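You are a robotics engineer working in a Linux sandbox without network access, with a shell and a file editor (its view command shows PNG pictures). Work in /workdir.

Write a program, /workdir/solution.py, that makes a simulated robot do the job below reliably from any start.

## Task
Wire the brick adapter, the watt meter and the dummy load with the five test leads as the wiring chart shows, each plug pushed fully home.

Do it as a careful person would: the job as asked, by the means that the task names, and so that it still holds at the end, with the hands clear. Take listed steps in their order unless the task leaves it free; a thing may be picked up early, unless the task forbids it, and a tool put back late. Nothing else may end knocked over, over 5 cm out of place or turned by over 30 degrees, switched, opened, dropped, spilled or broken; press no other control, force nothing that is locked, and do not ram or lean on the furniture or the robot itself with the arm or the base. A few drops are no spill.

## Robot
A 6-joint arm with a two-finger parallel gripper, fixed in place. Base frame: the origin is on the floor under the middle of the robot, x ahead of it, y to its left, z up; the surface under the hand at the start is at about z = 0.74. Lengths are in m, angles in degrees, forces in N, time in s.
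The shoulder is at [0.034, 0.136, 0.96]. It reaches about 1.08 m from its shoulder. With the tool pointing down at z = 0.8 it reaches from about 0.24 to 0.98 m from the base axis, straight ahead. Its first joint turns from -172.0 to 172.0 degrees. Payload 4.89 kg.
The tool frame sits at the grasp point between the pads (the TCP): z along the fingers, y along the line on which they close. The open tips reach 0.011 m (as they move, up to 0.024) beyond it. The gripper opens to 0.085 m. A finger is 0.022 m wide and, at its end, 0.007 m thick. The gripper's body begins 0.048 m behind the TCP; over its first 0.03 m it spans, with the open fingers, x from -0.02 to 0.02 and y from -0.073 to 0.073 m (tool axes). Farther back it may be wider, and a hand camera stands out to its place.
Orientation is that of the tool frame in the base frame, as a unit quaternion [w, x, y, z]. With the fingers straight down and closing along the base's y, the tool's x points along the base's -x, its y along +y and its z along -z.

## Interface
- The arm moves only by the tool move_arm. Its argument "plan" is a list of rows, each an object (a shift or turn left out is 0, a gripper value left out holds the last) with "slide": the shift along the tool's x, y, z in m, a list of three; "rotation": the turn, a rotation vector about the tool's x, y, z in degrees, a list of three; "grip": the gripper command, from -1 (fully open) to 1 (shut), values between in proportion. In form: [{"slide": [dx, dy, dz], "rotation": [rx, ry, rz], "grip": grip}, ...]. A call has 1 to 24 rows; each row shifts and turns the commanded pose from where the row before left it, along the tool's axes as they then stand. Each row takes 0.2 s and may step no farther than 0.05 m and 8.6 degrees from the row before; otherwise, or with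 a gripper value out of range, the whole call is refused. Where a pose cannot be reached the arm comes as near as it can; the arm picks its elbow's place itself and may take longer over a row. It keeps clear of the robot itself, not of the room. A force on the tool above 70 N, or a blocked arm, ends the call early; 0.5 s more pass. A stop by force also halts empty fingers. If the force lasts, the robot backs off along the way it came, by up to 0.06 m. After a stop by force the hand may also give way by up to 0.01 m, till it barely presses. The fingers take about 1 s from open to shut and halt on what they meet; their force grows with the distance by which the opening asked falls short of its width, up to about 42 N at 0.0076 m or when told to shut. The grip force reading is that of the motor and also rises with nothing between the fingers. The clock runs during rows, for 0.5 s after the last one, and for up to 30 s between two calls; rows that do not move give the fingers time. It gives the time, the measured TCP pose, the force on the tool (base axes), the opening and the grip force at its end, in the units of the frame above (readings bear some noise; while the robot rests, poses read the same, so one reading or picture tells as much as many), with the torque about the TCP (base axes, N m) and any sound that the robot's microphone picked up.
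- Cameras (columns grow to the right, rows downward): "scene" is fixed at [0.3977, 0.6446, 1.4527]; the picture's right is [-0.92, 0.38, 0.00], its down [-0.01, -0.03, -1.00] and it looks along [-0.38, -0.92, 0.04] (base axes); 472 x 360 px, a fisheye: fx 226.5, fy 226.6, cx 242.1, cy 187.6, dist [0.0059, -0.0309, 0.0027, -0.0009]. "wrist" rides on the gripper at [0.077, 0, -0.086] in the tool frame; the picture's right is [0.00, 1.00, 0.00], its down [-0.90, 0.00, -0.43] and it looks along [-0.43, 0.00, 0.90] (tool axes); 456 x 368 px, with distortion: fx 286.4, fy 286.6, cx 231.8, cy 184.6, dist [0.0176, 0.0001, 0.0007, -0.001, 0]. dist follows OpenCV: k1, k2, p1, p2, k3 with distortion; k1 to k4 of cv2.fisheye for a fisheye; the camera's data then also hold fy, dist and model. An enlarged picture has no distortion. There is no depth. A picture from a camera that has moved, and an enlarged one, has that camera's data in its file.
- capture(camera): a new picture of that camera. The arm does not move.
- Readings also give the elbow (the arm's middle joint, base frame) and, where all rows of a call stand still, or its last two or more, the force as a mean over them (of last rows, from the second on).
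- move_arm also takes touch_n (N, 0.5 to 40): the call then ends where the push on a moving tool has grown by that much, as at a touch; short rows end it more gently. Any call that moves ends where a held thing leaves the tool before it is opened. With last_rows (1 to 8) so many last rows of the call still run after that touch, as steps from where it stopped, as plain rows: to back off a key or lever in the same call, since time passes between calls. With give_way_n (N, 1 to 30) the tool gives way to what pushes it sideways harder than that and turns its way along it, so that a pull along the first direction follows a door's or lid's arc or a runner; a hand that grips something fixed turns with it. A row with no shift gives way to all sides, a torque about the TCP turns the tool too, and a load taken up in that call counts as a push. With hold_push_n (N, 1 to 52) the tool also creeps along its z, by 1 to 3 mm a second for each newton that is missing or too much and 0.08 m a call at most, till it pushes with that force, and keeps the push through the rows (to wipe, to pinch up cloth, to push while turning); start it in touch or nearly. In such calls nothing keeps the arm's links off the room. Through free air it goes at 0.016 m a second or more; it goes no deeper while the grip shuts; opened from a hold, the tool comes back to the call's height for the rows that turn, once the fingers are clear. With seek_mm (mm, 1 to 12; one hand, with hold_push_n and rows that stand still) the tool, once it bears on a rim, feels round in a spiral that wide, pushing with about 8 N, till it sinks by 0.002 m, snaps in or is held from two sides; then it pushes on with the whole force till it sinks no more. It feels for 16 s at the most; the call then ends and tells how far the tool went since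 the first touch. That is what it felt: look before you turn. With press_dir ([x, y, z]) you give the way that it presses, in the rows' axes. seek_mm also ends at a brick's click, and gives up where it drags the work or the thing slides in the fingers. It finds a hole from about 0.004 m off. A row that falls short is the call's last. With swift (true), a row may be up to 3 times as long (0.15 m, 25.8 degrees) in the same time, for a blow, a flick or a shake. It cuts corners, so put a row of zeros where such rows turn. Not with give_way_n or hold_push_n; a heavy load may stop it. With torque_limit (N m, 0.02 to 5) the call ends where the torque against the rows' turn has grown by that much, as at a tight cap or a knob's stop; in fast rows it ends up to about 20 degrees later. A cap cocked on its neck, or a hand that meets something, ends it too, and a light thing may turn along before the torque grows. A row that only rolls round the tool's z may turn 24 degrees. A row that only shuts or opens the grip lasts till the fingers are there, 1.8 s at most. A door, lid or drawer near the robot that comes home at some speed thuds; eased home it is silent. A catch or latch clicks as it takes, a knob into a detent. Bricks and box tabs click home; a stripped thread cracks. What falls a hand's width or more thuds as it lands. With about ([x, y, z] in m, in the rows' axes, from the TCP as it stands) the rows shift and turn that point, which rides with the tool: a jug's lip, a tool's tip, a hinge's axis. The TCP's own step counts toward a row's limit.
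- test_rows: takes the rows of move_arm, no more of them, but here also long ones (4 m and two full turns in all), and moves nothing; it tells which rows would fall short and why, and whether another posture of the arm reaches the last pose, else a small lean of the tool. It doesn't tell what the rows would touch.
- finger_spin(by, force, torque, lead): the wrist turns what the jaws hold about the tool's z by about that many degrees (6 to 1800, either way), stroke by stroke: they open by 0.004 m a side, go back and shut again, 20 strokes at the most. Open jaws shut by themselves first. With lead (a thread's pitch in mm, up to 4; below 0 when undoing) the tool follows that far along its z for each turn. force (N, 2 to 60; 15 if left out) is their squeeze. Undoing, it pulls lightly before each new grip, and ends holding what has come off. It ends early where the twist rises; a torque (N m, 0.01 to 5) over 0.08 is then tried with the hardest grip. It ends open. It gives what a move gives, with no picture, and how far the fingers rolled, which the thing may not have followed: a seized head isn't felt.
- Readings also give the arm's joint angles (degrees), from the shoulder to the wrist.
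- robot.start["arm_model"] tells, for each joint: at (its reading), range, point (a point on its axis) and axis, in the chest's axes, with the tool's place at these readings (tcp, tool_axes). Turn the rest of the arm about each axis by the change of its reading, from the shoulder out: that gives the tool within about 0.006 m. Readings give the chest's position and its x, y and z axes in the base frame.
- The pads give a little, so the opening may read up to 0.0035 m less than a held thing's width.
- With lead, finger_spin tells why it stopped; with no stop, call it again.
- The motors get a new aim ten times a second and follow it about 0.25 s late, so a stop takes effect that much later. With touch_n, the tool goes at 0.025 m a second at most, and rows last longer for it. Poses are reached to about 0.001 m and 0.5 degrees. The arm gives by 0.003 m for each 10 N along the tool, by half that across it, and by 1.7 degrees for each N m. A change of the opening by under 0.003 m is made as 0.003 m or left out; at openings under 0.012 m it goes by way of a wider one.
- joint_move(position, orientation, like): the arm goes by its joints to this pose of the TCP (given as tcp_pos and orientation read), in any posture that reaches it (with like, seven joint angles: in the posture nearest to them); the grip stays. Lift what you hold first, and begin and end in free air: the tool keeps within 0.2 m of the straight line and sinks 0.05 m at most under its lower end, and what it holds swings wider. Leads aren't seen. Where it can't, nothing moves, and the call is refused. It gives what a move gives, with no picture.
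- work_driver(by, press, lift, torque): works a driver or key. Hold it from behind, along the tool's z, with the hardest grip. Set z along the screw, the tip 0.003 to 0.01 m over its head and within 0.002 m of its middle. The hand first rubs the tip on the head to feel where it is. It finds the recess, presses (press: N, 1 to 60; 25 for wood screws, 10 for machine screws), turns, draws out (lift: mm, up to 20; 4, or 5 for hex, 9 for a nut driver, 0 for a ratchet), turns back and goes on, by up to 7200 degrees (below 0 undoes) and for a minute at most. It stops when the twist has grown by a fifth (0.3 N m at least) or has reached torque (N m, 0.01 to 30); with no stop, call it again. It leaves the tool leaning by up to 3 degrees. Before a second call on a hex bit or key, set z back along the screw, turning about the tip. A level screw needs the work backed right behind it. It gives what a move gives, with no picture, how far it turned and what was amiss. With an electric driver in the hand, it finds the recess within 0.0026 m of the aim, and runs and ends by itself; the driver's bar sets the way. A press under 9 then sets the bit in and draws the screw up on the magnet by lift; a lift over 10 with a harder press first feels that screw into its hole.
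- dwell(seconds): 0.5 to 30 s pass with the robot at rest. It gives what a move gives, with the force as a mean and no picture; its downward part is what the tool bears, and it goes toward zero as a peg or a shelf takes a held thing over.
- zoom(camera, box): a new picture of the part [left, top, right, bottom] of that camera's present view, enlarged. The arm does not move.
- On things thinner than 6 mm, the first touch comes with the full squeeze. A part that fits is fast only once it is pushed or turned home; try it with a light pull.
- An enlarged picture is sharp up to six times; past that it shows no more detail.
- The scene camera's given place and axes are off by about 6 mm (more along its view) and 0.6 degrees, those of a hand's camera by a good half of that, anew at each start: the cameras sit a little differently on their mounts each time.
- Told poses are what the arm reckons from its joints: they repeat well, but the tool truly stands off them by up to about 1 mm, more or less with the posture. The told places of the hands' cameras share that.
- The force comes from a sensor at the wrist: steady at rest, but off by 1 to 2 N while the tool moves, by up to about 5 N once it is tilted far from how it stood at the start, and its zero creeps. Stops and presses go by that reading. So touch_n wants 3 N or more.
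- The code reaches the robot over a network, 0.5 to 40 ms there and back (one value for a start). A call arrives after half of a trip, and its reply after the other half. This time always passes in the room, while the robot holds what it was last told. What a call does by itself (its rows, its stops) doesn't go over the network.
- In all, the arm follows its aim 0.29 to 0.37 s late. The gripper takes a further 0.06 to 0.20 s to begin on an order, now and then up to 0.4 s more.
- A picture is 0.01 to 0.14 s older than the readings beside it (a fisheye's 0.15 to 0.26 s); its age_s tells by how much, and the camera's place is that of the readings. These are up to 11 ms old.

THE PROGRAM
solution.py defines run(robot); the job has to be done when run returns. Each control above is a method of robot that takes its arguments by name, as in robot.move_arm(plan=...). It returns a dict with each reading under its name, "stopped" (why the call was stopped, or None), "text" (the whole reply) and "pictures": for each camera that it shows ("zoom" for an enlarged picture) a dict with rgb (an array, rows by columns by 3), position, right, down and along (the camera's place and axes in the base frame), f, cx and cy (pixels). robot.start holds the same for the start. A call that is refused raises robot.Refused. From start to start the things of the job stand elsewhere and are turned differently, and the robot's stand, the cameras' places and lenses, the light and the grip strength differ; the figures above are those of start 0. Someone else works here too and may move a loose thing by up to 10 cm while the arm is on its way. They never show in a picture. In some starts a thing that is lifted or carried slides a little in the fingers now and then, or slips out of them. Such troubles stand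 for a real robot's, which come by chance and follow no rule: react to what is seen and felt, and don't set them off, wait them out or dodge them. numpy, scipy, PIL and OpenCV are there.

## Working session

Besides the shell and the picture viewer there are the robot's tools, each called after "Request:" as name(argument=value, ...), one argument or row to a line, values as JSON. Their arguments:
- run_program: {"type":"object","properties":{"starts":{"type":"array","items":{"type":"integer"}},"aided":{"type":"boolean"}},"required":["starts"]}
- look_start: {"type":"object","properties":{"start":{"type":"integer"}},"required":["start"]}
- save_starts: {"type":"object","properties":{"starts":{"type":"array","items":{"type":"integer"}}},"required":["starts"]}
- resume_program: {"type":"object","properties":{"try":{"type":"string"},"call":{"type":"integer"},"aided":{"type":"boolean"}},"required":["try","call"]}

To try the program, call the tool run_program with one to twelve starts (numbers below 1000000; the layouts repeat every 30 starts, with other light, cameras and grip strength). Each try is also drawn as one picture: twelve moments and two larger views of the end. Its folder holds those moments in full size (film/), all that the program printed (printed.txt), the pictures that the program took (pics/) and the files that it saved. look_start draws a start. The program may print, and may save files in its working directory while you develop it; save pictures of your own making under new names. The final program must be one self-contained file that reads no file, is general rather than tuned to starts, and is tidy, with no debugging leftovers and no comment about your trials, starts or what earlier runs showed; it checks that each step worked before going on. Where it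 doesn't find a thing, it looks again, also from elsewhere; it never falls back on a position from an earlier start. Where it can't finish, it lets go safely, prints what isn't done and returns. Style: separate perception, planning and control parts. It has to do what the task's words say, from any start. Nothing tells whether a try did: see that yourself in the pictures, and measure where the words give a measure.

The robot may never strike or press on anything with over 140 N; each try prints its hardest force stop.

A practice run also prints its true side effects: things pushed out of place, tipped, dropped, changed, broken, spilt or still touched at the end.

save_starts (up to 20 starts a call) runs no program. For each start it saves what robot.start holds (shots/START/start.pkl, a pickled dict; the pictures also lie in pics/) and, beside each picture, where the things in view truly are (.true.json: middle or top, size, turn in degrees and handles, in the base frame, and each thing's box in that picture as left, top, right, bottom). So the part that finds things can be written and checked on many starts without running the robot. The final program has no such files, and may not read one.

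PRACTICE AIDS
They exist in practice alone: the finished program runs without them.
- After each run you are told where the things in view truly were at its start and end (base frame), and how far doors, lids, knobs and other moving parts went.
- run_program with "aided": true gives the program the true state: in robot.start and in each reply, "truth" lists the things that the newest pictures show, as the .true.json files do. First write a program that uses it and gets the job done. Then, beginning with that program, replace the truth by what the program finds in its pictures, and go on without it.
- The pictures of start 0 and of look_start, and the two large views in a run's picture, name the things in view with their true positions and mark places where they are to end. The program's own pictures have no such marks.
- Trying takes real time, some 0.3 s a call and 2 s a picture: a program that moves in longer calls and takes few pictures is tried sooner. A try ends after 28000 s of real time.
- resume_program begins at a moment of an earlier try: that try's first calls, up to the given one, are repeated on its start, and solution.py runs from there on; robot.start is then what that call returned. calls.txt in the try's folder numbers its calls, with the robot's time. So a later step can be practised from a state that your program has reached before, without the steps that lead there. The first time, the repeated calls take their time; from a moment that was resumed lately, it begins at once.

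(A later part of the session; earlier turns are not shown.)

```bash
cd /workdir && cat build.py && cat src/00_head.py src/40_job.py
```

```text
"""python3 build.py [final|watch|dev] [extra file replacing the 4x job files]"""
import glob,sys,re
mode=sys.argv[1] if len(sys.argv)>1 else 'dev'
fs=sorted(glob.glob('/workdir/src/[0-8]*.py'))+sys.argv[2:]
s=''.join(open(f).read() for f in fs)
if mode=='final':
    s=''.join(l for l in s.splitlines(True) if not l.rstrip().endswith('# DEBUG')).rstrip()+'\n'
else: s+=f"\nWATCH={mode=='watch'}\n"+open('/workdir/src/90_debug.py').read()
compile(s,'solution.py','exec')
open('/workdir/solution.py','w').write(s)
"""Wire the brick adapter, the watt meter and the dummy load as the wiring chart shows."""
import collections
import contextlib
import copy
import functools
import itertools
from dataclasses import dataclass, field

import cv2
import numpy as np
from scipy import ndimage, optimize, sparse
from scipy.sparse import csgraph
from scipy.spatial import cKDTree
from scipy.spatial.transform import Rotation

# ======================================================================================
# What is known of the things and of the hand (metres, degrees, newtons)
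# ======================================================================================

UP = np.array([0.0, 0.0, 1.0])
NOMINAL_TABLE_Z = 0.74
COLOURS = ("red", "black", "orange", "blue", "green")

# A plug, along its axis from the front face of its body towards the tip of its pin.
PIN_LENGTH, BODY_LENGTH, TAIL_LENGTH, BODY_RADIUS = 0.014, 0.030, 0.040, 0.006
PLUG_PROFILE = 0.001 * np.array([(14, 0), (14, 1.0), (12, 1.85), (0, 1.85), (0, 5), (-1, 6), (-28, 6),
                                 (-30, 4.8), (-30, 4), (-40, 2.8), (-40, 0)])
CABLE_LENGTH = 0.32

CAMERA_IN_TOOL = np.array([0.077, 0.0, -0.086])
CAMERA_PITCH = 25.5
FULL_OPENING = 0.085


@dataclass(frozen=True)
class BoxModel:
    """An instrument. Its frame lies mid-row on the panel: x along the sockets, y to the front."""
    name: str
    case: str
    discs: tuple
    labels: tuple
    half_length: float
    back: float
    height: float
    front: float = 0.032
    pitch: float = 0.035


# The case is named by the lead colour that it could be taken for.
BOX_MODELS = (
    BoxModel("watt meter", "orange", ("green", "black", "red", "black", "red"),
             ("SENSE", "OUT -", "OUT +", "IN -", "IN +"), 0.0925, 0.078, 0.048),
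    BoxModel("dummy load", "blue", ("red", "black", "green"), ("LOAD +", "LOAD -", "SENSE"), 0.0625, 0.100, 0.050),
    BoxModel("brick adapter", "black", ("black", "red"), ("GND", "12 V"), 0.055, 0.078, 0.050),
)
DISC_RADIUS = 0.009
CHART_BEHIND, CHART_HEIGHT, CHART_LEAN = 0.125, 0.27, 27.0


def unit(v):
    return np.asarray(v, float) / max(np.linalg.norm(v), 1e-12)


def heading(azimuth):
    return np.array([np.cos(np.radians(azimuth)), np.sin(np.radians(azimuth)), 0.0])


def azimuth_of(v):
    return float(np.degrees(np.arctan2(v[1], v[0])))


def wrap(angle):
    return (angle + 180.0) % 360.0 - 180.0


def turn(axis, angle):
    return Rotation.from_rotvec(np.radians(angle) * np.asarray(axis, float)).as_matrix()


class Job:
    """The whole task: look round, then take and seat one plug after another, checking each step."""

    def __init__(self, robot):
        self.robot = robot
        self.arm = Arm(robot)
        self.kinematics = Kinematics(robot.start)
        self.bench = None
        self.gains = np.ones(3, np.float32)
        self.tried = []
        self.trail = []
        self.proud = set()

    # ---- moving about ----

    def rise(self):
        """Takes the open hand up to where nothing stands in its way."""
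        table_z = self.bench.table_z if self.bench else NOMINAL_TABLE_Z + 0.1
        pose = self.arm.aim
        if pose.position[2] < table_z + 0.22:
            self.arm.travel(*(self.kinematics.within_reach(pose.at_height(z))
                              for z in np.linspace(pose.position[2], table_z + 0.27, 4)[1:]))

    def way_to(self, goal):
        """A way through free air to a pose that stays within reach."""
        start = self.arm.aim
        count = 4 + int(np.linalg.norm(goal.angles - start.angles) / 13)
        way = [start.towards(goal, k / count) for k in range(1, count + 1)]
        return [goal] if self.kinematics.reaches(*way) else [self.kinematics.within_reach(pose) for pose in way]

    def haul(self, *way, step=0.02):
        """Carries the held plug along a way, and notes it as the way back."""
        self.arm.travel(*way, step=step)
        self.trail += way
        if not self.arm.holding:
            raise Setback("the plug has slipped out of the fingers")

    def view_from(self, pose):
        self.arm.travel(*self.way_to(pose), opening=FULL_OPENING)
        self.arm.settle()

    # ---- looking ----

    def find_instruments(self):
        self.rise()
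        targets = [(0.76, 0.05), (0.76, -0.1), (0.72, 0.22), (0.55, 0.05), (0.6, -0.25), (0.55, 0.35)]
        for target in targets:
            target = np.array([*target, NOMINAL_TABLE_Z + 0.05])
            for tilt in (22, 12):
                self.view_from(pose_looking(target, 0.46, 90, tilt))
                view = self.arm.zoom()
                self.gains = grey_balance(view)
                boxes = find_boxes(view, NOMINAL_TABLE_Z, self.gains)
                if len(boxes) == len(BOX_MODELS) and self.measure_instruments(Bench(boxes, NOMINAL_TABLE_Z)):
                    return
                if not boxes:
                    break
                target[1] = np.mean([box.origin[1] for box in boxes.values()]) - 0.02
        raise Setback("the three instruments were not found")

    def measure_instruments(self, bench):
        """Sights the sockets from several sides, which also shows how the camera sits on the hand."""
        sightings = []
        for distance, azimuth, tilt, offset in ((0.46, 0, 14, 0.0), (0.32, 60, 0, 0.1), (0.32, 110, 35, -0.1),
                                                (0.33, 0, -15, -0.1)):
            self.view_from(pose_looking(bench.point(offset, 0), distance, bench.front + azimuth, tilt))
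            for name, box in bench.boxes.items():
                view = self.arm.look_at(box.origin, 0.2)
                for number, place in enumerate(box.sockets()):
                    middle = fit_disc(view, place, self.gains, 0.012) if view.past_fingers(place, 25) else None
                    if middle is not None:
                        sightings.append((view, name, number, view.project(middle)))
        if len(sightings) < 24:
            return False
        mount, boxes, table_z, misfit = calibrate(sightings, bench.boxes)
        log("calibrated", mount * 1000, table_z, misfit * 1000, len(sightings))  # DEBUG
        if misfit > 0.0006:
            return False
        self.arm.mount, self.bench = mount, Bench(boxes, table_z)
        for name, box in boxes.items():
            view = next(view for view, seen, _, _ in sightings if seen == name)
            box.panel = panel_image(View(view.picture, mount), box)
        return True

    def study_chart(self):
        bench = self.bench
        for offset, swing, tilt in ((0, 0, -40), (-0.1, 0, -45), (0.1, 0, -35), (0, 10, -45), (0, -10, -30)):
            self.view_from(pose_looking(bench.point(offset, -0.17) + 0.1 * UP, 0.48, bench.front + swing, tilt))
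            views = self.arm.tiles()
            bench.wiring = read_chart(views, self.gains)
            log("chart", read_chart.votes, bench.wiring); keep("chart", V=views, g=self.gains)  # DEBUG
            if bench.wiring:
                return
        raise Setback("the wiring chart could not be read")

    def survey(self, along, ahead, tilt):
        """Maps the leads from above, and notes where the instruments stand now."""
        bench = self.bench
        self.rise()
        self.view_from(pose_looking(bench.point(along, ahead), 0.46, bench.front, tilt))
        view, tiles = self.arm.zoom(), self.arm.tiles()
        cv2.imwrite(f"o{SPY.n:04d}.jpg", view.picture["rgb"][:, :, ::-1]); scene("survey", bench.point(0, .08), 75)  # DEBUG
        for name, box in bench.boxes.items():
            if view.past_fingers(box.sockets(), 15).all():
                bench.boxes[name] = track_box(view, box)
        keep("survey", v=view, T=tiles, B=bench.boxes, mount=self.arm.mount, g=self.gains, z=bench.table_z, seated=bench.seated, wiring=bench.wiring)  # DEBUG
        area = np.array([bench.point(along, ahead) for along in (-0.42, 0.42) for ahead in (-0.14, 0.34)])
        bench.leads = LeadMap(tiles, area.min(0), area.max(0), bench.table_z + 0.005, bench.boxes.values(), self.gains)

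    def locate_plug(self, colour, plug):
        """A plug's pose in space, from a look at it from either side."""
        side, views = np.cross(UP, plug.axis), []
        side *= np.sign(side @ (self.bench.leads.eye - plug.middle))
        azimuth = np.clip(self.bench.front + wrap(azimuth_of(plug.axis) - self.bench.front), 40, 150)
        for offset in (0.09, -0.09):
            eye = plug.middle + offset * side + 0.38 * UP
            poses = [pose_placing(CAMERA_IN_TOOL, eye, azimuth, tilt) for tilt in range(-20, 46, 5)]
            poses = [self.kinematics.within_reach(pose) for pose in poses]
            pitches = [np.degrees(np.arctan2(*(pose.to_tool(plug.middle) - CAMERA_IN_TOOL)[::2])) for pose in poses]
            self.view_from(poses[np.argmin(np.abs(np.array(pitches) + CAMERA_PITCH - 6))])
            views.append(self.arm.look_at(plug.middle + 0.02 * unit(self.bench.leads.eye - plug.middle), 0.12))
        keep("stereo", V=views, c=colour, plug=plug, mount=self.arm.mount, g=self.gains, eye=self.bench.leads.eye)  # DEBUG
        plug, share = fit_plug(views, colour, plug, self.bench.leads.eye - plug.middle, self.gains)
        log("located", colour, plug.middle, round(azimuth_of(plug.axis)), round(np.degrees(np.arcsin(plug.axis[2])), 1), round(share, 2), truth(colour, plug.at(-.013)))  # DEBUG
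        if share < 0.45:
            raise Setback(f"the {colour} plug is not where it was seen")
        rim = BODY_RADIUS * np.linalg.norm(plug.axis[:2])
        gap = min(plug.tip[2] - 0.001, *(plug.at([-0.001, -0.028])[:, 2] - rim)) - self.bench.floor_under(plug.middle)
        if gap < 0.002:
            sight = sum(unit(view.origin - plug.middle) for view in views)
            plug = Plug(plug.face - gap * sight / sight[2], plug.axis)
        return plug

    def measure_held(self, colour, guess):
        """Where the plug sits in the hand now."""
        self.check_hold(colour)
        pose = self.arm.pose
        views = [self.arm.look_at(pose.to_room(guess.at(along)), width).in_frame(pose.position, pose.axes)
                 for along, width in ((-0.014, 0.085), (0.003, 0.042), (-0.032, 0.04))]
        held, share = fit_held_plug(views, guess)
        keep("hand", V=views, c=colour, held=guess, P=pose, mount=self.arm.mount, g=self.gains, truth=truth(colour, pose.to_room(guess.at(-.013))))  # DEBUG
        log("held", (held.tip * 1000).round(2), np.degrees([np.arctan2(held.axis[0], held.axis[2]), held.axis[1]]).round(1), round(share, 2), truth(colour, pose.to_room(held.at(-.013))))  # DEBUG
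        return held if share > 0.4 else guess

    def sight_socket(self, socket):
        """Where a socket is, as the camera sees it from the hand's present pose; None if it is not there."""
        place = self.bench.place(socket)
        view = self.arm.look_at(place, 0.05)
        seen = fit_disc(view, place, self.gains, 0.007)
        colour = self.bench.boxes[socket[0]].model.discs[socket[1]]
        log("socket", None if seen is None else (((seen - place) * 1000).round(2), disc_is(colour, view, seen, self.gains)))  # DEBUG
        return seen if seen is not None and disc_is(colour, view, seen, self.gains) else None

    # ---- taking a plug ----

    def check_hold(self, colour):
        if not 0.0085 < self.arm.opening < 0.0128:
            raise Setback(f"the fingers do not hold the {colour} plug by its body")

    def straddle(self, colour, plug, grasp, slack):
        """Lowers the open fingers to either side of a plug."""
        arm, pose = self.arm, grasp.pose
        above = self.kinematics.within_reach(pose.shifted(0.16 * UP))
        arm.travel(*self.way_to(above.at_height(self.bench.table_z + 0.25)), opening=grasp.opening)
        arm.travel(above, pose.shifted(0.06 * UP), pose.shifted(0.035 * UP), step=0.03)
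        view = arm.look_at(plug.middle, 0.1)
        layer = colour_layers(view, self.gains, np.linalg.norm(plug.middle - view.origin), [colour])[colour]
        if view.sample(layer, plug.at(np.linspace(-0.027, -0.003, 13))[None]).mean() < 0.5:
            keep("moved", v=view, c=colour, plug=plug, mount=arm.mount, g=self.gains)  # DEBUG
            raise Setback(f"the {colour} plug has been moved")
        if not arm.move(pose.shifted(0.018 * UP), step=0.005, touch_n=10):
            raise Setback(f"the hand met something on its way to the {colour} plug")
        arm.nudge(pose.shifted(0.016 * UP))
        if not arm.move(pose.shifted(0.003 * UP), step=0.004, touch_n=5) or not arm.move(
                pose.shifted(-0.0015 * (grasp.depth < FULL_DEPTH) * UP), step=0.001, touch_n=3):
            arm.travel(arm.aim.shifted(0.0004 * UP))
        log("down", pose.angles.round(), ((arm.pose.position - pose.position) * 1000).round(1))  # DEBUG
        if arm.pose.position[2] > pose.position[2] + slack:
            raise Setback(f"the fingers met something beside the {colour} plug")

    def close_on(self, plug):
        """Closes the fingers on a plug and tells where it should then be in the hand."""
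        arm = self.arm
        arm.grip(0.0)
        log("gripped", arm.opening, arm.reading["finger_force"])  # DEBUG
        self.trail = [arm.pose]
        return held_in(arm.pose, plug)

    def shift(self, colour, plug, clutter):
        """Lays a plug that cannot be taken properly where it can."""
        arm, bench = self.arm, self.bench
        plan = plan_shift(bench, self.kinematics, clutter, colour, plug)
        if plan is None:
            raise Setback(f"the hand cannot get at the {colour} plug")
        pinch, goal = plan
        log("SHIFT", pinch.depth, pinch.pose.position, pinch.pose.angles.round(), goal.position, goal.angles.round())  # DEBUG
        self.straddle(colour, plug, pinch, 0.007)
        if pinch.depth < FIRM_DEPTH:
            arm.move(goal.at_height(arm.aim.position[2] + 0.0005), step=0.004, touch_n=8)
            arm.grip(PICK_OPENING)
            return
        self.close_on(plug)
        if arm.opening < 0.002:
            raise Setback(f"the fingers missed the {colour} plug")
        z = goal.position[2] + 0.04 if bench.is_in_front(plug.middle) else bench.middle[2] + 0.17
        z = max(z, arm.aim.position[2] + 0.03)
        self.haul(self.kinematics.within_reach(arm.aim.at_height(z)), step=0.015)
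        self.haul(*self.way_to(goal.at_height(z)), step=0.015)
        self.set_down(goal)

    def set_down(self, pose):
        if self.arm.move(pose.shifted(0.025 * UP), step=0.015):
            self.arm.move(pose.shifted(0.001 * UP), step=0.003, touch_n=5)
        self.arm.grip(PICK_OPENING)

    def give_up_hold(self):
        """Takes a held plug back the way it came and lays it down there; empty fingers just open."""
        trail, self.trail = self.trail, []
        if self.arm.holding and trail:
            self.arm.move(self.arm.pose.shifted(0.015 * UP), *trail[:0:-1], step=0.02)
            self.set_down(trail[0])
        elif self.arm.opening < PINCH_OPENING - 0.002:
            self.arm.grip(PICK_OPENING)

    # ---- seating a plug ----

    def carry(self, colour, plug, held, delivery):
        """Brings a plug upright over its socket."""
        arm, bench, start = self.arm, self.bench, self.arm.aim
        if delivery.hang:
            drawn = start.shifted(-0.12 * heading(start.azimuth)).at_height(bench.table_z + 0.3)
            self.haul(start.shifted(0.06 * UP), self.kinematics.within_reach(drawn), step=0.025)
            self.haul(*self.way_to(delivery.hang.shifted(0.05 * UP)), step=0.025)
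            self.haul(delivery.hang, step=0.015)
            arm.settle(1.0)
            scene("hang", delivery.hang.position - .2 * UP, 75)  # DEBUG
            self.haul(delivery.hang.shifted(-0.06 * UP))
        else:
            inward = unit((bench.anchor(colour) - start.position) * [1, 1, 0])
            z = bench.middle[2] + (0.09 if bench.is_in_front(plug.middle) else 0.18)
            self.haul(start.shifted(0.04 * UP), self.kinematics.within_reach(start.shifted(0.02 * inward).at_height(z)))
        home = upright_pose(held, bench.place(delivery.socket), delivery.azimuth)
        self.haul(*self.way_to(home.shifted(0.07 * UP + 0.03 * heading(delivery.azimuth))), home.shifted(0.06 * UP))
        arm.settle()
        scene("hover", home.position, 55)  # DEBUG

    def line_up(self, colour, held, socket, azimuth):
        """Looks at the plug and at its socket; gives the plug in the hand and the pose in which
        the tip of its pin is in the mouth of the socket."""
        held, place = self.measure_held(colour, held), self.sight_socket(socket)
        if place is None:
            return held, None
        mouth = upright_pose(held, place + PIN_LENGTH * UP, azimuth)
        if not -60 < mouth.tilt < -15 or not self.kinematics.reaches(mouth):
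            raise Setback(f"the {colour} plug has turned in the fingers")
        return held, mouth

    def clear_socket(self, held, socket, mouth):
        """Brushes aside, with the held plug's pin, any cable that would be pinched under the plug."""
        arm, place, low = self.arm, mouth.to_room(held.tip), mouth.shifted(0.0012 * UP)
        heights = np.array([0.046, 0.008])
        for reach in (0.05, 0.08, 0.08):
            views = []
            for height in heights:
                arm.travel(mouth.shifted(height * UP), step=0.01)
                views.append(arm.look_at(place + 0.008 * UP, 0.06))
            way = cable_over(views, heights + PIN_LENGTH, place, self.gains)
            log("cable", cable_over.last); keep("cable", V=views, S=place, g=self.gains, mount=arm.mount)  # DEBUG
            if way is None:
                return
            arm.nudge(low)
            for stroke in (reach * way, -0.015 * way):
                arm.move(plan_brush(self.bench, self.kinematics, low, held, socket, stroke), step=0.005, touch_n=4)
                log("BRUSH", ((arm.pose.position - mouth.position) * 1000).round(1), arm.force); WATCH and arm.look_at(place, 0.15)  # DEBUG
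                arm.travel(low, step=0.008)

    def enter(self, colour, held, socket, azimuth):
        """Feels the pin into the socket; gives the pose at its mouth and the free hand's force reading."""
        arm = self.arm
        held, mouth = self.line_up(colour, held, socket, azimuth)
        if mouth is None:
            arm.travel(arm.aim.shifted(-0.025 * UP), step=0.008)
            held, mouth = self.line_up(colour, held, socket, azimuth)
        if mouth is None:
            raise Setback(f"{self.bench.label(socket)} is not where it was seen")
        self.clear_socket(held, socket, mouth)
        for offset in ((-0.4, 0), (-1.4, 0), (0.6, 0), (-0.4, 0.9), (-0.4, -0.9), (-2.5, 0), (1.7, 0)):
            arm.travel(mouth.shifted(0.006 * UP), step=0.008)
            arm.settle()
            free = arm.force
            held, seen = self.line_up(colour, held, socket, azimuth)
            mouth = seen or mouth
            target = mouth.shifted(0.001 * turn(UP, azimuth) @ [*offset, 0])
            arm.nudge(target.shifted(0.002 * UP))
            for _ in range(8):
                error, push = target.position - arm.pose.position, arm.force - free
                log("  feel", (-error * 1000).round(1), push)  # DEBUG
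                if error[2] > 0.0045:
                    log("entered", offset)  # DEBUG
                    return mouth, free
                if push[2] > 9:
                    break
                aside = 0.6 * error if push[2] < 2 and error[2] < 0.001 else 0.00015 * push
                arm.travel(arm.aim.shifted([*aside[:2], -0.0022]), step=0.0012)
            log("missed", offset, (-error * 1000).round(1)); keep("touch", v=arm.look_at(mouth.to_room(held.tip), .03), S=mouth.to_room(held.tip), P=arm.pose, held=held, mount=arm.mount, g=self.gains)  # DEBUG
        raise Setback(f"the {colour} plug did not find the hole of {self.bench.label(socket)}")

    def push_down(self, free, limit, lowest):
        """Pushes down, yielding sideways, till the plug snaps in, the push reaches a limit or the
        hand a height; then eases off and lets go. True if the plug snapped in."""
        arm, since_snap = self.arm, 0
        for _ in range(18):
            push = arm.force - free
            log("  push", round((arm.pose.position[2] - lowest) * 1000, 1), push)  # DEBUG
            if since_snap > 2 or push[2] > limit or arm.pose.position[2] < lowest:
                break
            arm.move(arm.aim.shifted([*(0.00012 * push[:2]), -0.003]), step=0.002)
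            if since_snap or "snap" in arm.reading.get("heard", ""):
                since_snap += 1
        self.trail = []
        arm.move(arm.pose.shifted(-0.0025 * UP), step=0.004)
        arm.grip(PICK_OPENING - 0.002)
        arm.move(arm.aim.shifted(-0.035 * arm.aim.axes[:, 2]), step=0.012)
        return since_snap > 0

    def press_shoulder(self, socket, gap):
        """Shuts the fingers on a standing plug's sleeve and bears on its body, where they cannot slide."""
        arm, azimuth = self.arm, self.bench.boxes[socket[0]].yaw + 90
        shoulder = self.bench.place(socket) + (gap + BODY_LENGTH) * UP
        pose = pose_placing(PAD_CORNER * UP, shoulder + 0.004 * UP, azimuth, -18)
        arm.travel(*self.way_to(pose.shifted(0.015 * UP + 0.03 * heading(azimuth))), step=0.02, opening=PICK_OPENING)
        arm.travel(pose, step=0.005, touch_n=12)
        arm.grip(0.0)
        arm.settle()
        log("SHOULDER", gap, arm.opening)  # DEBUG
        if not arm.holding:
            raise Setback(f"the {self.bench.seated.pop(socket)} plug has come out of {self.bench.label(socket)}")
        self.push_down(arm.force, 50, pose.position[2] - gap - 0.01)

    def inspect(self, socket):
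        """How far the plug in a socket stands above the panel; None if it is not seen there."""
        place, colour = self.bench.place(socket), self.bench.seated[socket]
        view = self.arm.look_at(place + 0.018 * UP, 0.085)
        seen = fit_disc(view, place, self.gains)
        gap = seat_gap(view, place if seen is None else seen, colour, self.gains)
        log("GAP", colour, socket, gap, seen is not None, truth(colour, place + .013 * UP)); keep("seated", v=view, c=colour, S=place, mount=self.arm.mount, g=self.gains)  # DEBUG
        return gap

    def push_home(self, colour, socket, mouth, free):
        snapped = self.push_down(free, 32, mouth.position[2] - PIN_LENGTH - 0.0015)
        self.bench.seated[socket] = colour
        gap = self.inspect(socket)
        if not (snapped and is_home(gap)):
            self.press_shoulder(socket, max(gap or 0.005, 0.003))
        self.back_off()

    def back_off(self):
        """Takes the open hand away from a seated plug and from under its cable."""
        pose = self.arm.aim
        self.arm.move(self.kinematics.within_reach(pose.shifted(0.05 * UP + 0.045 * heading(pose.azimuth))), step=0.02)

    # ---- the job ----

    def find_plug(self):
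        """Looks from one place after another till a plug that is still to go in is in sight."""
        for viewpoint in ((0, 0.02, 14), (0.1, 0.05, 0), (-0.12, 0.05, 0), (0, -0.08, 18), (0, 0.14, 20)):
            self.survey(*viewpoint)
            choice = choose_plug(self.bench, self.kinematics, self.tried)
            if choice:
                return choice
        raise Setback("no loose plug is in sight")

    def seat_next(self):
        colour, plug = self.find_plug()
        self.tried.append((colour, plug.middle))
        clutter = self.bench.leads.clutter(colour)
        plug = self.locate_plug(colour, plug)
        grasp = plan_grasp(self.bench, self.kinematics, clutter, plug)
        if grasp is None:
            self.shift(colour, plug, clutter)
            return
        delivery = plan_delivery(self.bench, self.kinematics, clutter, held_in(grasp.pose, plug), colour)
        if delivery is None:
            raise Setback(f"no socket for the {colour} lead is within reach")
        self.straddle(colour, plug, grasp, 0.0035)
        held = self.close_on(plug)
        self.check_hold(colour)
        self.carry(colour, plug, held, delivery)
        mouth, free = self.enter(colour, held, delivery.socket, delivery.azimuth)
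        self.push_home(colour, delivery.socket, mouth, free)

    def check_box(self, name):
        """Looks at an instrument's plugs from the front, and presses on any that is not seen to be home."""
        bench, box = self.bench, self.bench.boxes[name]
        gaps = dict.fromkeys(socket for socket in bench.seated if socket[0] == name)
        for swing in (0, 20, -20):
            if gaps:
                self.view_from(pose_looking(box.origin, 0.3, box.yaw + 90 + swing, -24))
                gaps = {socket: gap for socket in gaps if not is_home(gap := self.inspect(socket))}
        for socket, gap in gaps.items():
            self.press_shoulder(socket, gap or 0.003)
            if not is_home(self.inspect(socket)):
                self.proud.add(socket)
            self.back_off()

    def wire_up(self):
        setbacks = 0
        for _ in range(40):
            try:
                if not lead_order(self.bench):
                    self.survey(0, 0.02, 14)
                    for name in self.bench.boxes:
                        self.check_box(name)
                    return
                self.seat_next()
                setbacks = 0
            except Setback as setback:
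                log("SETBACK", setback)  # DEBUG
                setbacks += 1
                if setbacks == 7:
                    raise
                self.give_up_hold()
        raise Setback("too many tries were needed")

    def unfinished(self):
        bench = self.bench
        if bench is None or bench.wiring is None:
            return ["no lead is plugged in"]
        return ([f"the {colour} lead is not in {bench.label(socket)}"
                 for colour in bench.wiring for socket in bench.open_sockets(colour)]
                + [f"the plug in {bench.label(socket)} is not fully home" for socket in self.proud])

    def run(self):
        try:
            self.find_instruments()
            self.study_chart()
            self.wire_up()
        except Setback as setback:
            print(f"Stopped, since {setback}.")
        left = self.unfinished()
        print(f"Not done: {'; '.join(left)}." if left else "All five leads are plugged in as the chart shows.")
        with contextlib.suppress(Setback):
            self.give_up_hold()
            self.rise()


def run(robot):
    Job(robot).run()
```

```bash
cd /workdir && cat src/10_view.py src/11_boxes.py src/12_leads.py
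```

```text
# ======================================================================================
# Perception
# ======================================================================================

class View:
    """An undistorted picture of the hand camera, with the mounting error taken out."""

    def __init__(self, picture, mount=np.zeros(7)):
        self.picture = picture
        self.rgb = np.asarray(picture["rgb"], np.float32)
        told = np.column_stack([picture["right"], picture["down"], picture["along"]])
        self.origin = np.asarray(picture["position"]) + told @ mount[:3]
        self.axes = told @ Rotation.from_rotvec(mount[3:6]).as_matrix()
        self.f = picture["f"] * (1.0 + mount[6])
        self.centre = np.array([picture["cx"], picture["cy"]])

    def in_frame(self, position, axes):
        """The same view, placed in another frame."""
        view = copy.copy(self)
        view.origin, view.axes = (self.origin - position) @ axes, axes.T @ self.axes
        return view

    def project(self, points):
        local = (np.asarray(points) - self.origin) @ self.axes
        return self.centre + self.f * local[..., :2] / np.maximum(local[..., 2:], 1e-4)

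    def rays(self, pixels):
        flat = (np.asarray(pixels, float) - self.centre) / self.f
        return np.concatenate([flat, np.ones_like(flat[..., :1])], -1) @ self.axes.T

    def on_plane(self, pixels, z):
        rays = self.rays(pixels)
        return self.origin + rays * (z - self.origin[2]) / np.minimum(rays[..., 2:], -1e-3)

    def shows(self, points, margin=0):
        pixels = self.project(points)
        size = np.array(self.rgb.shape[1::-1])
        return np.all((pixels >= margin) & (pixels <= size - 1 - margin), -1)

    def past_fingers(self, points, margin=0):
        """Whether points are in the picture and not behind the open fingers."""
        x, y = np.moveaxis((self.project(points) - self.centre) / self.f, -1, 0)
        return self.shows(points, margin) & ((y < 0.11) | (np.abs(x) < 0.28))

    def mask_of(self, points):
        """The pixels that the convex body around points covers."""
        outline = cv2.convexHull(np.clip(self.project(points), -9e3, 9e3).astype(np.int32))
        return cv2.fillConvexPoly(np.zeros(self.rgb.shape[:2], np.uint8), outline, 1)

    def sample(self, image, points, outside=0.0):
        """The values of an image of this view's size at a 2-D array of points in the room."""
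        pixels = np.clip(self.project(points), -1e4, 1e4).astype(np.float32)
        return cv2.remap(image, pixels, None, cv2.INTER_LINEAR,
                         borderMode=cv2.BORDER_CONSTANT, borderValue=(outside,) * 4)


def plane_grid(low, high, z, cell):
    """Points on a level plane: rows run along y and columns along x."""
    x, y = np.meshgrid(np.arange(low[0], high[0], cell), np.arange(low[1], high[1], cell))
    return np.stack([x, y, np.full_like(x, z)], -1)


def ring_kernel(inner, outer):
    n = int(np.ceil(outer))
    r = np.hypot(*np.mgrid[-n:n + 1, -n:n + 1])
    kernel = ((r >= inner) & (r <= outer)).astype(np.float32)
    return kernel / kernel.sum()


def chroma(rgb):
    """Logarithms of red and of blue over green."""
    log = np.log(np.asarray(rgb, np.float32) + 6.0)
    return log[..., 0] - log[..., 1], log[..., 2] - log[..., 1]


def grey_balance(view):
    """Channel gains that make the commonest pale colour in the view neutral."""
    rgb = cv2.blur(view.rgb, (5, 5)).reshape(-1, 3)
    rgb = rgb[rgb.mean(1) > 0.6 * np.median(rgb)]
    u, v = chroma(rgb)
    count, u_edges, v_edges = np.histogram2d(u, v, 40, [[-0.22, 0.22], [-0.26, 0.26]])
    i, j = np.unravel_index(np.argmax(ndimage.gaussian_filter(count, 1.5)), count.shape)
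    return np.exp([-u_edges[i:i + 2].mean(), 0.0, -v_edges[j:j + 2].mean()]).astype(np.float32)


# ---- instruments and their sockets ---------------------------------------------------

@dataclass
class Box:
    model: BoxModel
    origin: np.ndarray
    yaw: float
    panel: np.ndarray = None

    def to_room(self, local):
        return self.origin + np.asarray(local) @ turn(UP, self.yaw).T

    def sockets(self):
        n = len(self.model.discs)
        return self.origin + np.outer((np.arange(n) - (n - 1) / 2) * self.model.pitch, heading(self.yaw))

    def corners(self, margin=0.0):
        m = self.model
        return self.to_room(list(itertools.product(
            (-m.half_length - margin, m.half_length + margin),
            (-m.back - margin, m.front + margin), (-m.height, 0.0))))

    def distance(self, points):
        """Signed distance from the case."""
        m = self.model
        p = (np.asarray(points) - self.origin) @ turn(UP, self.yaw)
        gap = np.stack([np.abs(p[..., 0]) - m.half_length,
                        np.maximum(p[..., 1] - m.front, -m.back - p[..., 1]), p[..., 2]], -1)
        return np.linalg.norm(np.maximum(gap, 0), axis=-1) + np.minimum(gap.max(-1), 0)


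def box_through(model, sockets):
    sockets = np.asarray(sockets)
    along = (np.arange(len(sockets)) - (len(sockets) - 1) / 2) @ sockets
    return Box(model, sockets.mean(0), azimuth_of(along))


def disc_colour(rgb):
    u, v = chroma(rgb)
    return "red" if u > 0.45 else "green" if u + v < -0.45 else "black"


def disc_is(colour, view, middle, gains):
    """Whether a disc, which a cable may hide in part, is of a colour."""
    ring = middle + 0.0072 * np.array([[heading(angle) for angle in range(0, 360, 10)]])
    return sum(disc_colour(rgb) == colour for rgb in view.sample(view.rgb, ring)[0] * gains) > 10


def find_discs(view, z, gains):
    """Socket-sized dark discs on white, in the plane at z: (place, colour) pairs."""
    cell = 0.001
    height, width = view.rgb.shape[:2]
    span = view.on_plane([[0, 0], [width, 0], [0, height], [width, height]], z)
    span = np.clip(span, view.origin - 0.5, view.origin + 0.5)
    grid = plane_grid(span.min(0), span.max(0), z, cell)
    rgb = view.sample(view.rgb, grid) * gains
    pale = cv2.GaussianBlur(rgb.min(2), (0, 0), 0.8)
    inner = ring_kernel(5.0, 7.0)
    palest_inside = cv2.dilate(pale, (inner > 0).astype(np.uint8))
    darkest_around = cv2.erode(pale, (ring_kernel(11.0, 12.2) > 0).astype(np.uint8))
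    score = cv2.GaussianBlur((darkest_around - palest_inside) / (darkest_around + palest_inside + 10), (0, 0), 0.7)
    inside = cv2.filter2D(rgb, -1, inner)
    return [(grid[i, j], disc_colour(inside[i, j]))
            for i, j in np.argwhere((score > 0.1) & (score == ndimage.maximum_filter(score, 15)))]


def find_boxes(view, table_z, gains):
    """The instruments in a view from above, told apart by their rows of coloured sockets."""
    discs = find_discs(view, table_z + BOX_MODELS[0].height, gains)
    found = {}
    for model in BOX_MODELS:
        places = np.array([place for place, _ in discs])
        n = len(model.discs)
        for a, b in itertools.permutations(range(len(discs)), 2):
            if abs(np.linalg.norm(places[b] - places[a]) / (model.pitch * (n - 1)) - 1) > 0.1:
                continue
            row = places[a] + np.outer(np.arange(-1, n + 1) / (n - 1), places[b] - places[a])
            miss, nearest = cKDTree(places).query(row)
            if miss[1:-1].max() > 0.003 or miss[[0, -1]].min() < 0.008:
                continue
            box = box_through(model, places[nearest[1:-1]])
            if tuple(discs[k][1] for k in nearest[1:-1]) == model.discs and has_rim(view, box, gains):
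                found[model.name] = box
                discs = [disc for k, disc in enumerate(discs) if k not in nearest[1:-1]]
                break
    return found


def has_rim(view, box, gains):
    """Whether the white panel ends, at both ends of the row, where this instrument's does."""
    half = box.model.half_length
    for side in (-1, 1):
        strip = plane_grid((half - 0.012, -0.012), (half + 0.003, 0.008), 0.0, 0.001) * [side, 1, 1]
        profile = (view.sample(view.rgb, box.to_room(strip)) * gains).min(2).mean(0)
        if profile[6:].min() >= 0.7 * profile[:5].max() or not view.past_fingers(box.to_room(strip)).all():
            return False
    return True


def fit_disc(view, guess, gains, reach=0.004, radius=DISC_RADIUS):
    """The middle of a socket's disc near a guess, in the guess's plane; part of it may be hidden."""
    angles = np.radians(np.arange(0, 360, 5))
    spokes = np.column_stack([np.cos(angles), np.sin(angles), 0 * angles])
    pale = cv2.GaussianBlur(view.rgb * gains, (0, 0), 0.8).min(2)
    centres = plane_grid(guess - reach, guess + reach, guess[2], 0.0005).reshape(-1, 1, 3)
    outside = view.sample(pale, centres + (radius + 0.001) * spokes)
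    inside = view.sample(pale, centres + (radius - 0.001) * spokes)
    centre = centres[np.argmax(np.clip((outside - inside) / (outside + inside + 10), 0, 0.4).mean(1)), 0]
    radii = radius + np.linspace(-0.002, 0.002, 41)
    for _ in range(2):
        profiles = view.sample(pale, centre + radii[None, :, None] * spokes[:, None])
        dark, light = profiles[:, :6].mean(1), profiles[:, -6:].mean(1)
        good = (light > 1.35 * dark + 4) & (light > 0.65 * np.percentile(light, 80))
        if good.sum() < 24:
            return None
        share = np.clip((profiles[good] - dark[good, None]) / (light - dark)[good, None], 0, 1)
        edge = radii[-1] - (np.clip(2.5 * share - 0.75, 0, 1).sum(1) - 0.5) * (radii[1] - radii[0])

        def misfit(x):
            return np.append(edge - radius - x[2] - spokes[good, :2] @ x[:2], 2 * x[2]) * 1000

        fit = optimize.least_squares(misfit, np.zeros(3), loss="cauchy", f_scale=0.15, x_scale=0.001)
        if np.sum(np.abs(fit.fun) < 0.4) < 24:
            return None
        centre = centre + [fit.x[0], fit.x[1], 0.0]
    fit_disc.last = (fit.x[2], np.median(np.abs(fit.fun)), good.sum())  # DEBUG
    return centre


def calibrate(sightings, boxes):
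    """The camera's mounting error, the boxes' places and the table's height that best explain
    sightings of sockets, each (view, box name, socket number, pixel), and the misfit left."""
    spread = np.array([0.004] * 3 + [0.008] * 3 + [0.004])
    bare = {id(view): {**view.picture, "rgb": 0} for view, *_ in sightings}

    def placed(x):
        return {name: Box(box.model, np.array([p[0], p[1], x[7] + box.model.height]), np.degrees(p[2]))
                for (name, box), p in zip(boxes.items(), x[8:].reshape(-1, 3))}

    def misfit(x):
        views = {key: View(picture, x[:7]) for key, picture in bare.items()}
        sockets = {name: box.sockets() for name, box in placed(x).items()}
        errors = [x[:7] / spread]
        for seen, name, number, pixel in sightings:
            view, place = views[id(seen)], sockets[name][number]
            errors.append((view.project(place) - pixel) / view.f * np.linalg.norm(place - view.origin) / 0.0005)
        return np.concatenate(errors)

    table_z = np.mean([box.origin[2] - box.model.height for box in boxes.values()])
    start = np.hstack([np.zeros(7), table_z] + [[*box.origin[:2], np.radians(box.yaw)] for box in boxes.values()])
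    fit = optimize.least_squares(misfit, start, loss="soft_l1", f_scale=2.0, x_scale=0.001)
    return fit.x[:7], placed(fit.x), fit.x[7], 0.0005 * np.sqrt(np.mean(fit.fun[7:] ** 2))


def panel_image(view, box, margin=0.0):
    """The front part of a panel as seen from straight above, at a millimetre a pixel."""
    m = box.model
    grid = plane_grid((-m.half_length - margin, -0.0401 - margin),
                      (m.half_length + margin, m.front + margin), 0.0, 0.001)
    return cv2.GaussianBlur(np.log(view.sample(view.rgb.min(2), box.to_room(grid), 60.0) + 30), (0, 0), 1.0)


def track_box(view, box):
    """Finds a box again by its panel's print, even with plugs in it."""
    def match(yaw, margin):
        guess = Box(box.model, box.origin, yaw)
        scores = cv2.matchTemplate(panel_image(view, guess, margin), box.panel, cv2.TM_CCOEFF_NORMED)
        _, score, _, (j, i) = cv2.minMaxLoc(scores)
        return score, yaw, guess.to_room([0.001 * j - margin, 0.001 * i - margin, 0.0]).tolist()

    best = max(match(box.yaw + d, 0.012) for d in np.arange(-4, 4.1, 1.0))
    if best[0] < 0.75:
        farther = max(match(box.yaw + d, 0.12) for d in range(-40, 41, 2))
        log("box", box.model.name, best, farther)  # DEBUG
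        best = farther if farther[0] > best[0] + 0.1 else best
    score, yaw, origin = best
    if score < 0.6 or (np.linalg.norm(origin - box.origin) < 0.003 and abs(yaw - box.yaw) < 1.5):
        return box
    log("box MOVED", box.model.name, score, origin - box.origin, yaw - box.yaw)  # DEBUG
    return Box(box.model, np.array(origin), yaw, box.panel)


# ---- leads and plugs -----------------------------------------------------------------

LEAD_CHROMA = {"red": (1.15, -0.1), "orange": (0.68, -1.05), "blue": (-0.52, 0.58), "green": (-0.75, -0.56)}


@dataclass
class Plug:
    """A plug's pose: the middle of its body's front face, and the way that its pin points."""
    face: np.ndarray
    axis: np.ndarray

    def at(self, along):
        return self.face + np.multiply.outer(along, self.axis)

    @property
    def tip(self):
        return self.at(PIN_LENGTH)

    @property
    def middle(self):
        return self.at(-BODY_LENGTH / 2)


def likeness(rgb, colour, ground):
    """From 0 to 1, how much each pixel looks like a lead of a colour on ground of a given brightness."""
    u, v = chroma(rgb)
    if colour == "black":
        return np.clip(0.5 + 3.5 * (0.55 - rgb.max(-1) / ground), 0, 1) * np.clip(3.0 - 9 * np.hypot(u, v), 0, 1)
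    a, b = LEAD_CHROMA[colour]
    along, across = (u * a + v * b) / (a * a + b * b), (v * a - u * b) / (a * a + b * b)
    hue_error = np.abs(np.arctan2(across, along)) - 0.2 * np.clip((rgb.max(-1) - 215) / 20, 0, 1)
    return np.clip(0.5 + 4.0 * (along - 0.52), 0, 1) * np.clip(3.2 - 8 * hue_error, 0, 1)


def disc_kernel(width):
    return cv2.getStructuringElement(cv2.MORPH_ELLIPSE, (2 * int(width / 2) + 1,) * 2)


def colour_layers(view, gains, distance, colours, sheen=5.0):
    """The likeness to each colour of a view of leads at a distance. Glints are taken out, and on
    black a sheen of so many millimetres."""
    millimetre = 0.001 * view.f / distance
    rgb = cv2.GaussianBlur(view.rgb * gains, (0, 0), max(0.7, 0.3 * millimetre))
    small = cv2.resize(rgb[..., 1], None, fx=1 / millimetre, fy=1 / millimetre, interpolation=cv2.INTER_AREA)
    small = cv2.morphologyEx(cv2.medianBlur(small, 5), cv2.MORPH_CLOSE, disc_kernel(27))
    ground = cv2.resize(small, rgb.shape[1::-1]) + 1
    return {colour: cv2.morphologyEx(likeness(rgb, colour, ground), cv2.MORPH_CLOSE,
                                     disc_kernel((sheen if colour == "black" else 2.0) * millimetre))
            for colour in colours}


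def cable_ridges(view, socket, gains):
    """For each colour, how much each pixel near a socket looks like the middle of a cable."""
    distance = np.linalg.norm(socket - view.origin)
    millimetre, ridges = 0.001 * view.f / distance, []
    for layer in colour_layers(view, gains, distance, COLOURS, 1.2).values():
        slender = cv2.morphologyEx(layer, cv2.MORPH_TOPHAT, disc_kernel(7.5 * millimetre))
        narrow, wide = (cv2.GaussianBlur(slender, (0, 0), blur * millimetre) for blur in (1.3, 4.0))
        ridges.append(np.clip(2 * (narrow - wide), 0, 1))
    return np.dstack(ridges)


def cable_over(views, heights, socket, gains):
    """The level way from a socket to a cable that a plug would pinch there; None if there is no such cable.
    The plug's face, which bears a cable down, is at the given heights in the views."""
    shapes = itertools.product(np.radians(range(0, 360, 10)), np.arange(0, 0.016, 0.001),
                               np.arange(0.002, 0.04, 0.002), (-16, -8, 0, 8, 16), (-0.4, 0, 0.4))
    angle, offset, height, bend, slope = np.array(list(shapes), np.float32).T.reshape(5, 36, -1)
    ridge_maps, scores = [cable_ridges(view, socket, gains) for view in views], -0.2 * (height[..., None] > 0.021)
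    for along in np.outer((-1, 1), np.linspace(0.008, 0.022, 6)).flat:
        across = offset + bend * along ** 2
        x, y = across * np.cos(angle) - along * np.sin(angle), across * np.sin(angle) + along * np.cos(angle)
        seen = []
        for view, face, ridges in zip(views, heights, ridge_maps):
            points = socket + np.stack([x, y, np.minimum(height, face - 0.002) + slope * along], -1)
            seen.append(view.sample(ridges, points))
        scores = scores + np.min(seen, 0) / 12
    best = np.unravel_index(scores.argmax(), scores.shape)[:2]
    cable_over.last = (scores.max(), offset[best] * 1000, height[best] * 1000, COLOURS[scores[best].argmax()])  # DEBUG
    return heading(np.degrees(angle[best])) if scores.max() > 0.5 and offset[best] < 0.0095 else None


class LeadMap:
    """A map of a level plane that tells, for each colour, where its lead lies."""

    CELL = 0.001

    def __init__(self, views, low, high, z, boxes, gains):
        self.eye = views[0].origin
        self.grid = plane_grid(low, high, z, self.CELL)
        self.seen = np.zeros(self.grid.shape[:2], bool)
        self.mat, self.on_box = np.zeros_like(self.seen), np.zeros_like(self.seen)
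        self.layers = {colour: np.zeros(self.seen.shape, np.float32) for colour in COLOURS}
        for view in views:
            self._add(view, boxes, gains)

    def _add(self, view, boxes, gains):
        def covered(solid):
            return view.sample(view.mask_of(solid), self.grid) > 0

        fresh = view.past_fingers(self.grid, 2) & ~self.seen
        distance = (self.grid[0, 0, 2] - view.origin[2]) / view.rays(np.array(view.rgb.shape[1::-1]) / 2)[2]
        for colour, layer in colour_layers(view, gains, distance, COLOURS).items():
            self.layers[colour][fresh] = view.sample(layer, self.grid)[fresh]
        grey = np.hypot(*chroma(cv2.blur(view.rgb * gains, (3, 3))))
        self.mat[fresh] = view.sample(grey, self.grid)[fresh] < 0.11
        for box in boxes:
            case = fresh & covered(box.corners(0.002))
            self.on_box |= case
            self.layers[box.model.case][case & ~covered(box.corners(-0.005)[1::2])] = 0.3
        self.seen |= fresh

    def lookup(self, layer, points):
        index = (np.asarray(points)[..., 1::-1] - self.grid[0, 0, 1::-1]) / self.CELL
        flat = ndimage.map_coordinates(np.asarray(layer, np.float32), index.reshape(-1, 2).T, order=1)
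        return flat.reshape(index.shape[:-1])

    def plugs(self, colour):
        """The plug-shaped patches of a colour, best first."""
        layer = self.layers[colour]
        thick = cv2.GaussianBlur(layer, (0, 0), 4.0)
        found = []
        for i, j in np.argwhere((thick > 0.55) & (thick == ndimage.maximum_filter(thick, 13))):
            found.append(self._match_plug(layer, self.grid[i, j]))
        plugs = []
        for score, plug in sorted(found, key=lambda item: -item[0]):
            if score > (0.8 if self.lookup(self.on_box, plug.middle) else 0.45) and all(np.linalg.norm(plug.middle - other.middle) > 0.02 for other in plugs):
                plugs.append(plug)
                plug.score = score  # DEBUG
        return plugs

    def _match_plug(self, layer, near):
        x, y = np.meshgrid(np.arange(-40, 41), np.abs(np.arange(-11, 12)))
        body = (np.abs(x) <= 14) & (y <= 5)
        tail = (x < -15) & (y <= np.where(x > -24, 3, 2))
        around = ((y >= 8) & (np.abs(x) < 24)) | ((x > 16) & (x < 24) & (y >= 3)) | ((x > 33) & (y <= 4))
        kernel = (0.75 * body / body.sum() + 0.25 * tail / tail.sum() - 0.9 * around / around.sum())
        window = plane_grid((-0.054, -0.016), (0.0545, 0.0165), 0.0, self.CELL)
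        best = (-1.0, None)
        for azimuth in range(0, 360, 6):
            points = near + window @ turn(UP, azimuth).T
            index = ((points[..., :2] - self.grid[0, 0, :2]) / self.CELL).astype(np.float32)
            patch = cv2.remap(layer, index, None, cv2.INTER_LINEAR)
            _, score, _, (j, i) = cv2.minMaxLoc(cv2.matchTemplate(patch, kernel.astype(np.float32), cv2.TM_CCORR))
            if score > best[0]:
                best = (score, Plug(points[i + 11, j + 40 + 15], heading(azimuth)))
        return best

    def clutter(self, colour):
        """For each cell, the distance to the nearest lead of another colour."""
        others = np.max([layer for name, layer in self.layers.items() if name != colour], 0) > 0.5
        others = ndimage.binary_opening(others & ~self.on_box, np.ones((3, 3)))
        return cv2.distanceTransform((~others).astype(np.uint8), cv2.DIST_L2, 5) * self.CELL

    def mat_depth(self):
        """For each cell, how far inside the work mat it lies."""
        labels, _ = ndimage.label(ndimage.binary_opening(self.mat, np.ones((5, 5))))
        areas = np.bincount(labels.ravel())
        inside = np.zeros(labels.shape, np.uint8)
        cells = np.argwhere((labels > 0) & (areas[labels] > 4000))
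        if len(cells):
            cv2.fillConvexPoly(inside, cv2.convexHull(cells[:, ::-1].astype(np.int32)), 1)
        return cv2.distanceTransform(np.pad(inside, 1), cv2.DIST_L2, 5)[1:-1, 1:-1] * self.CELL
```

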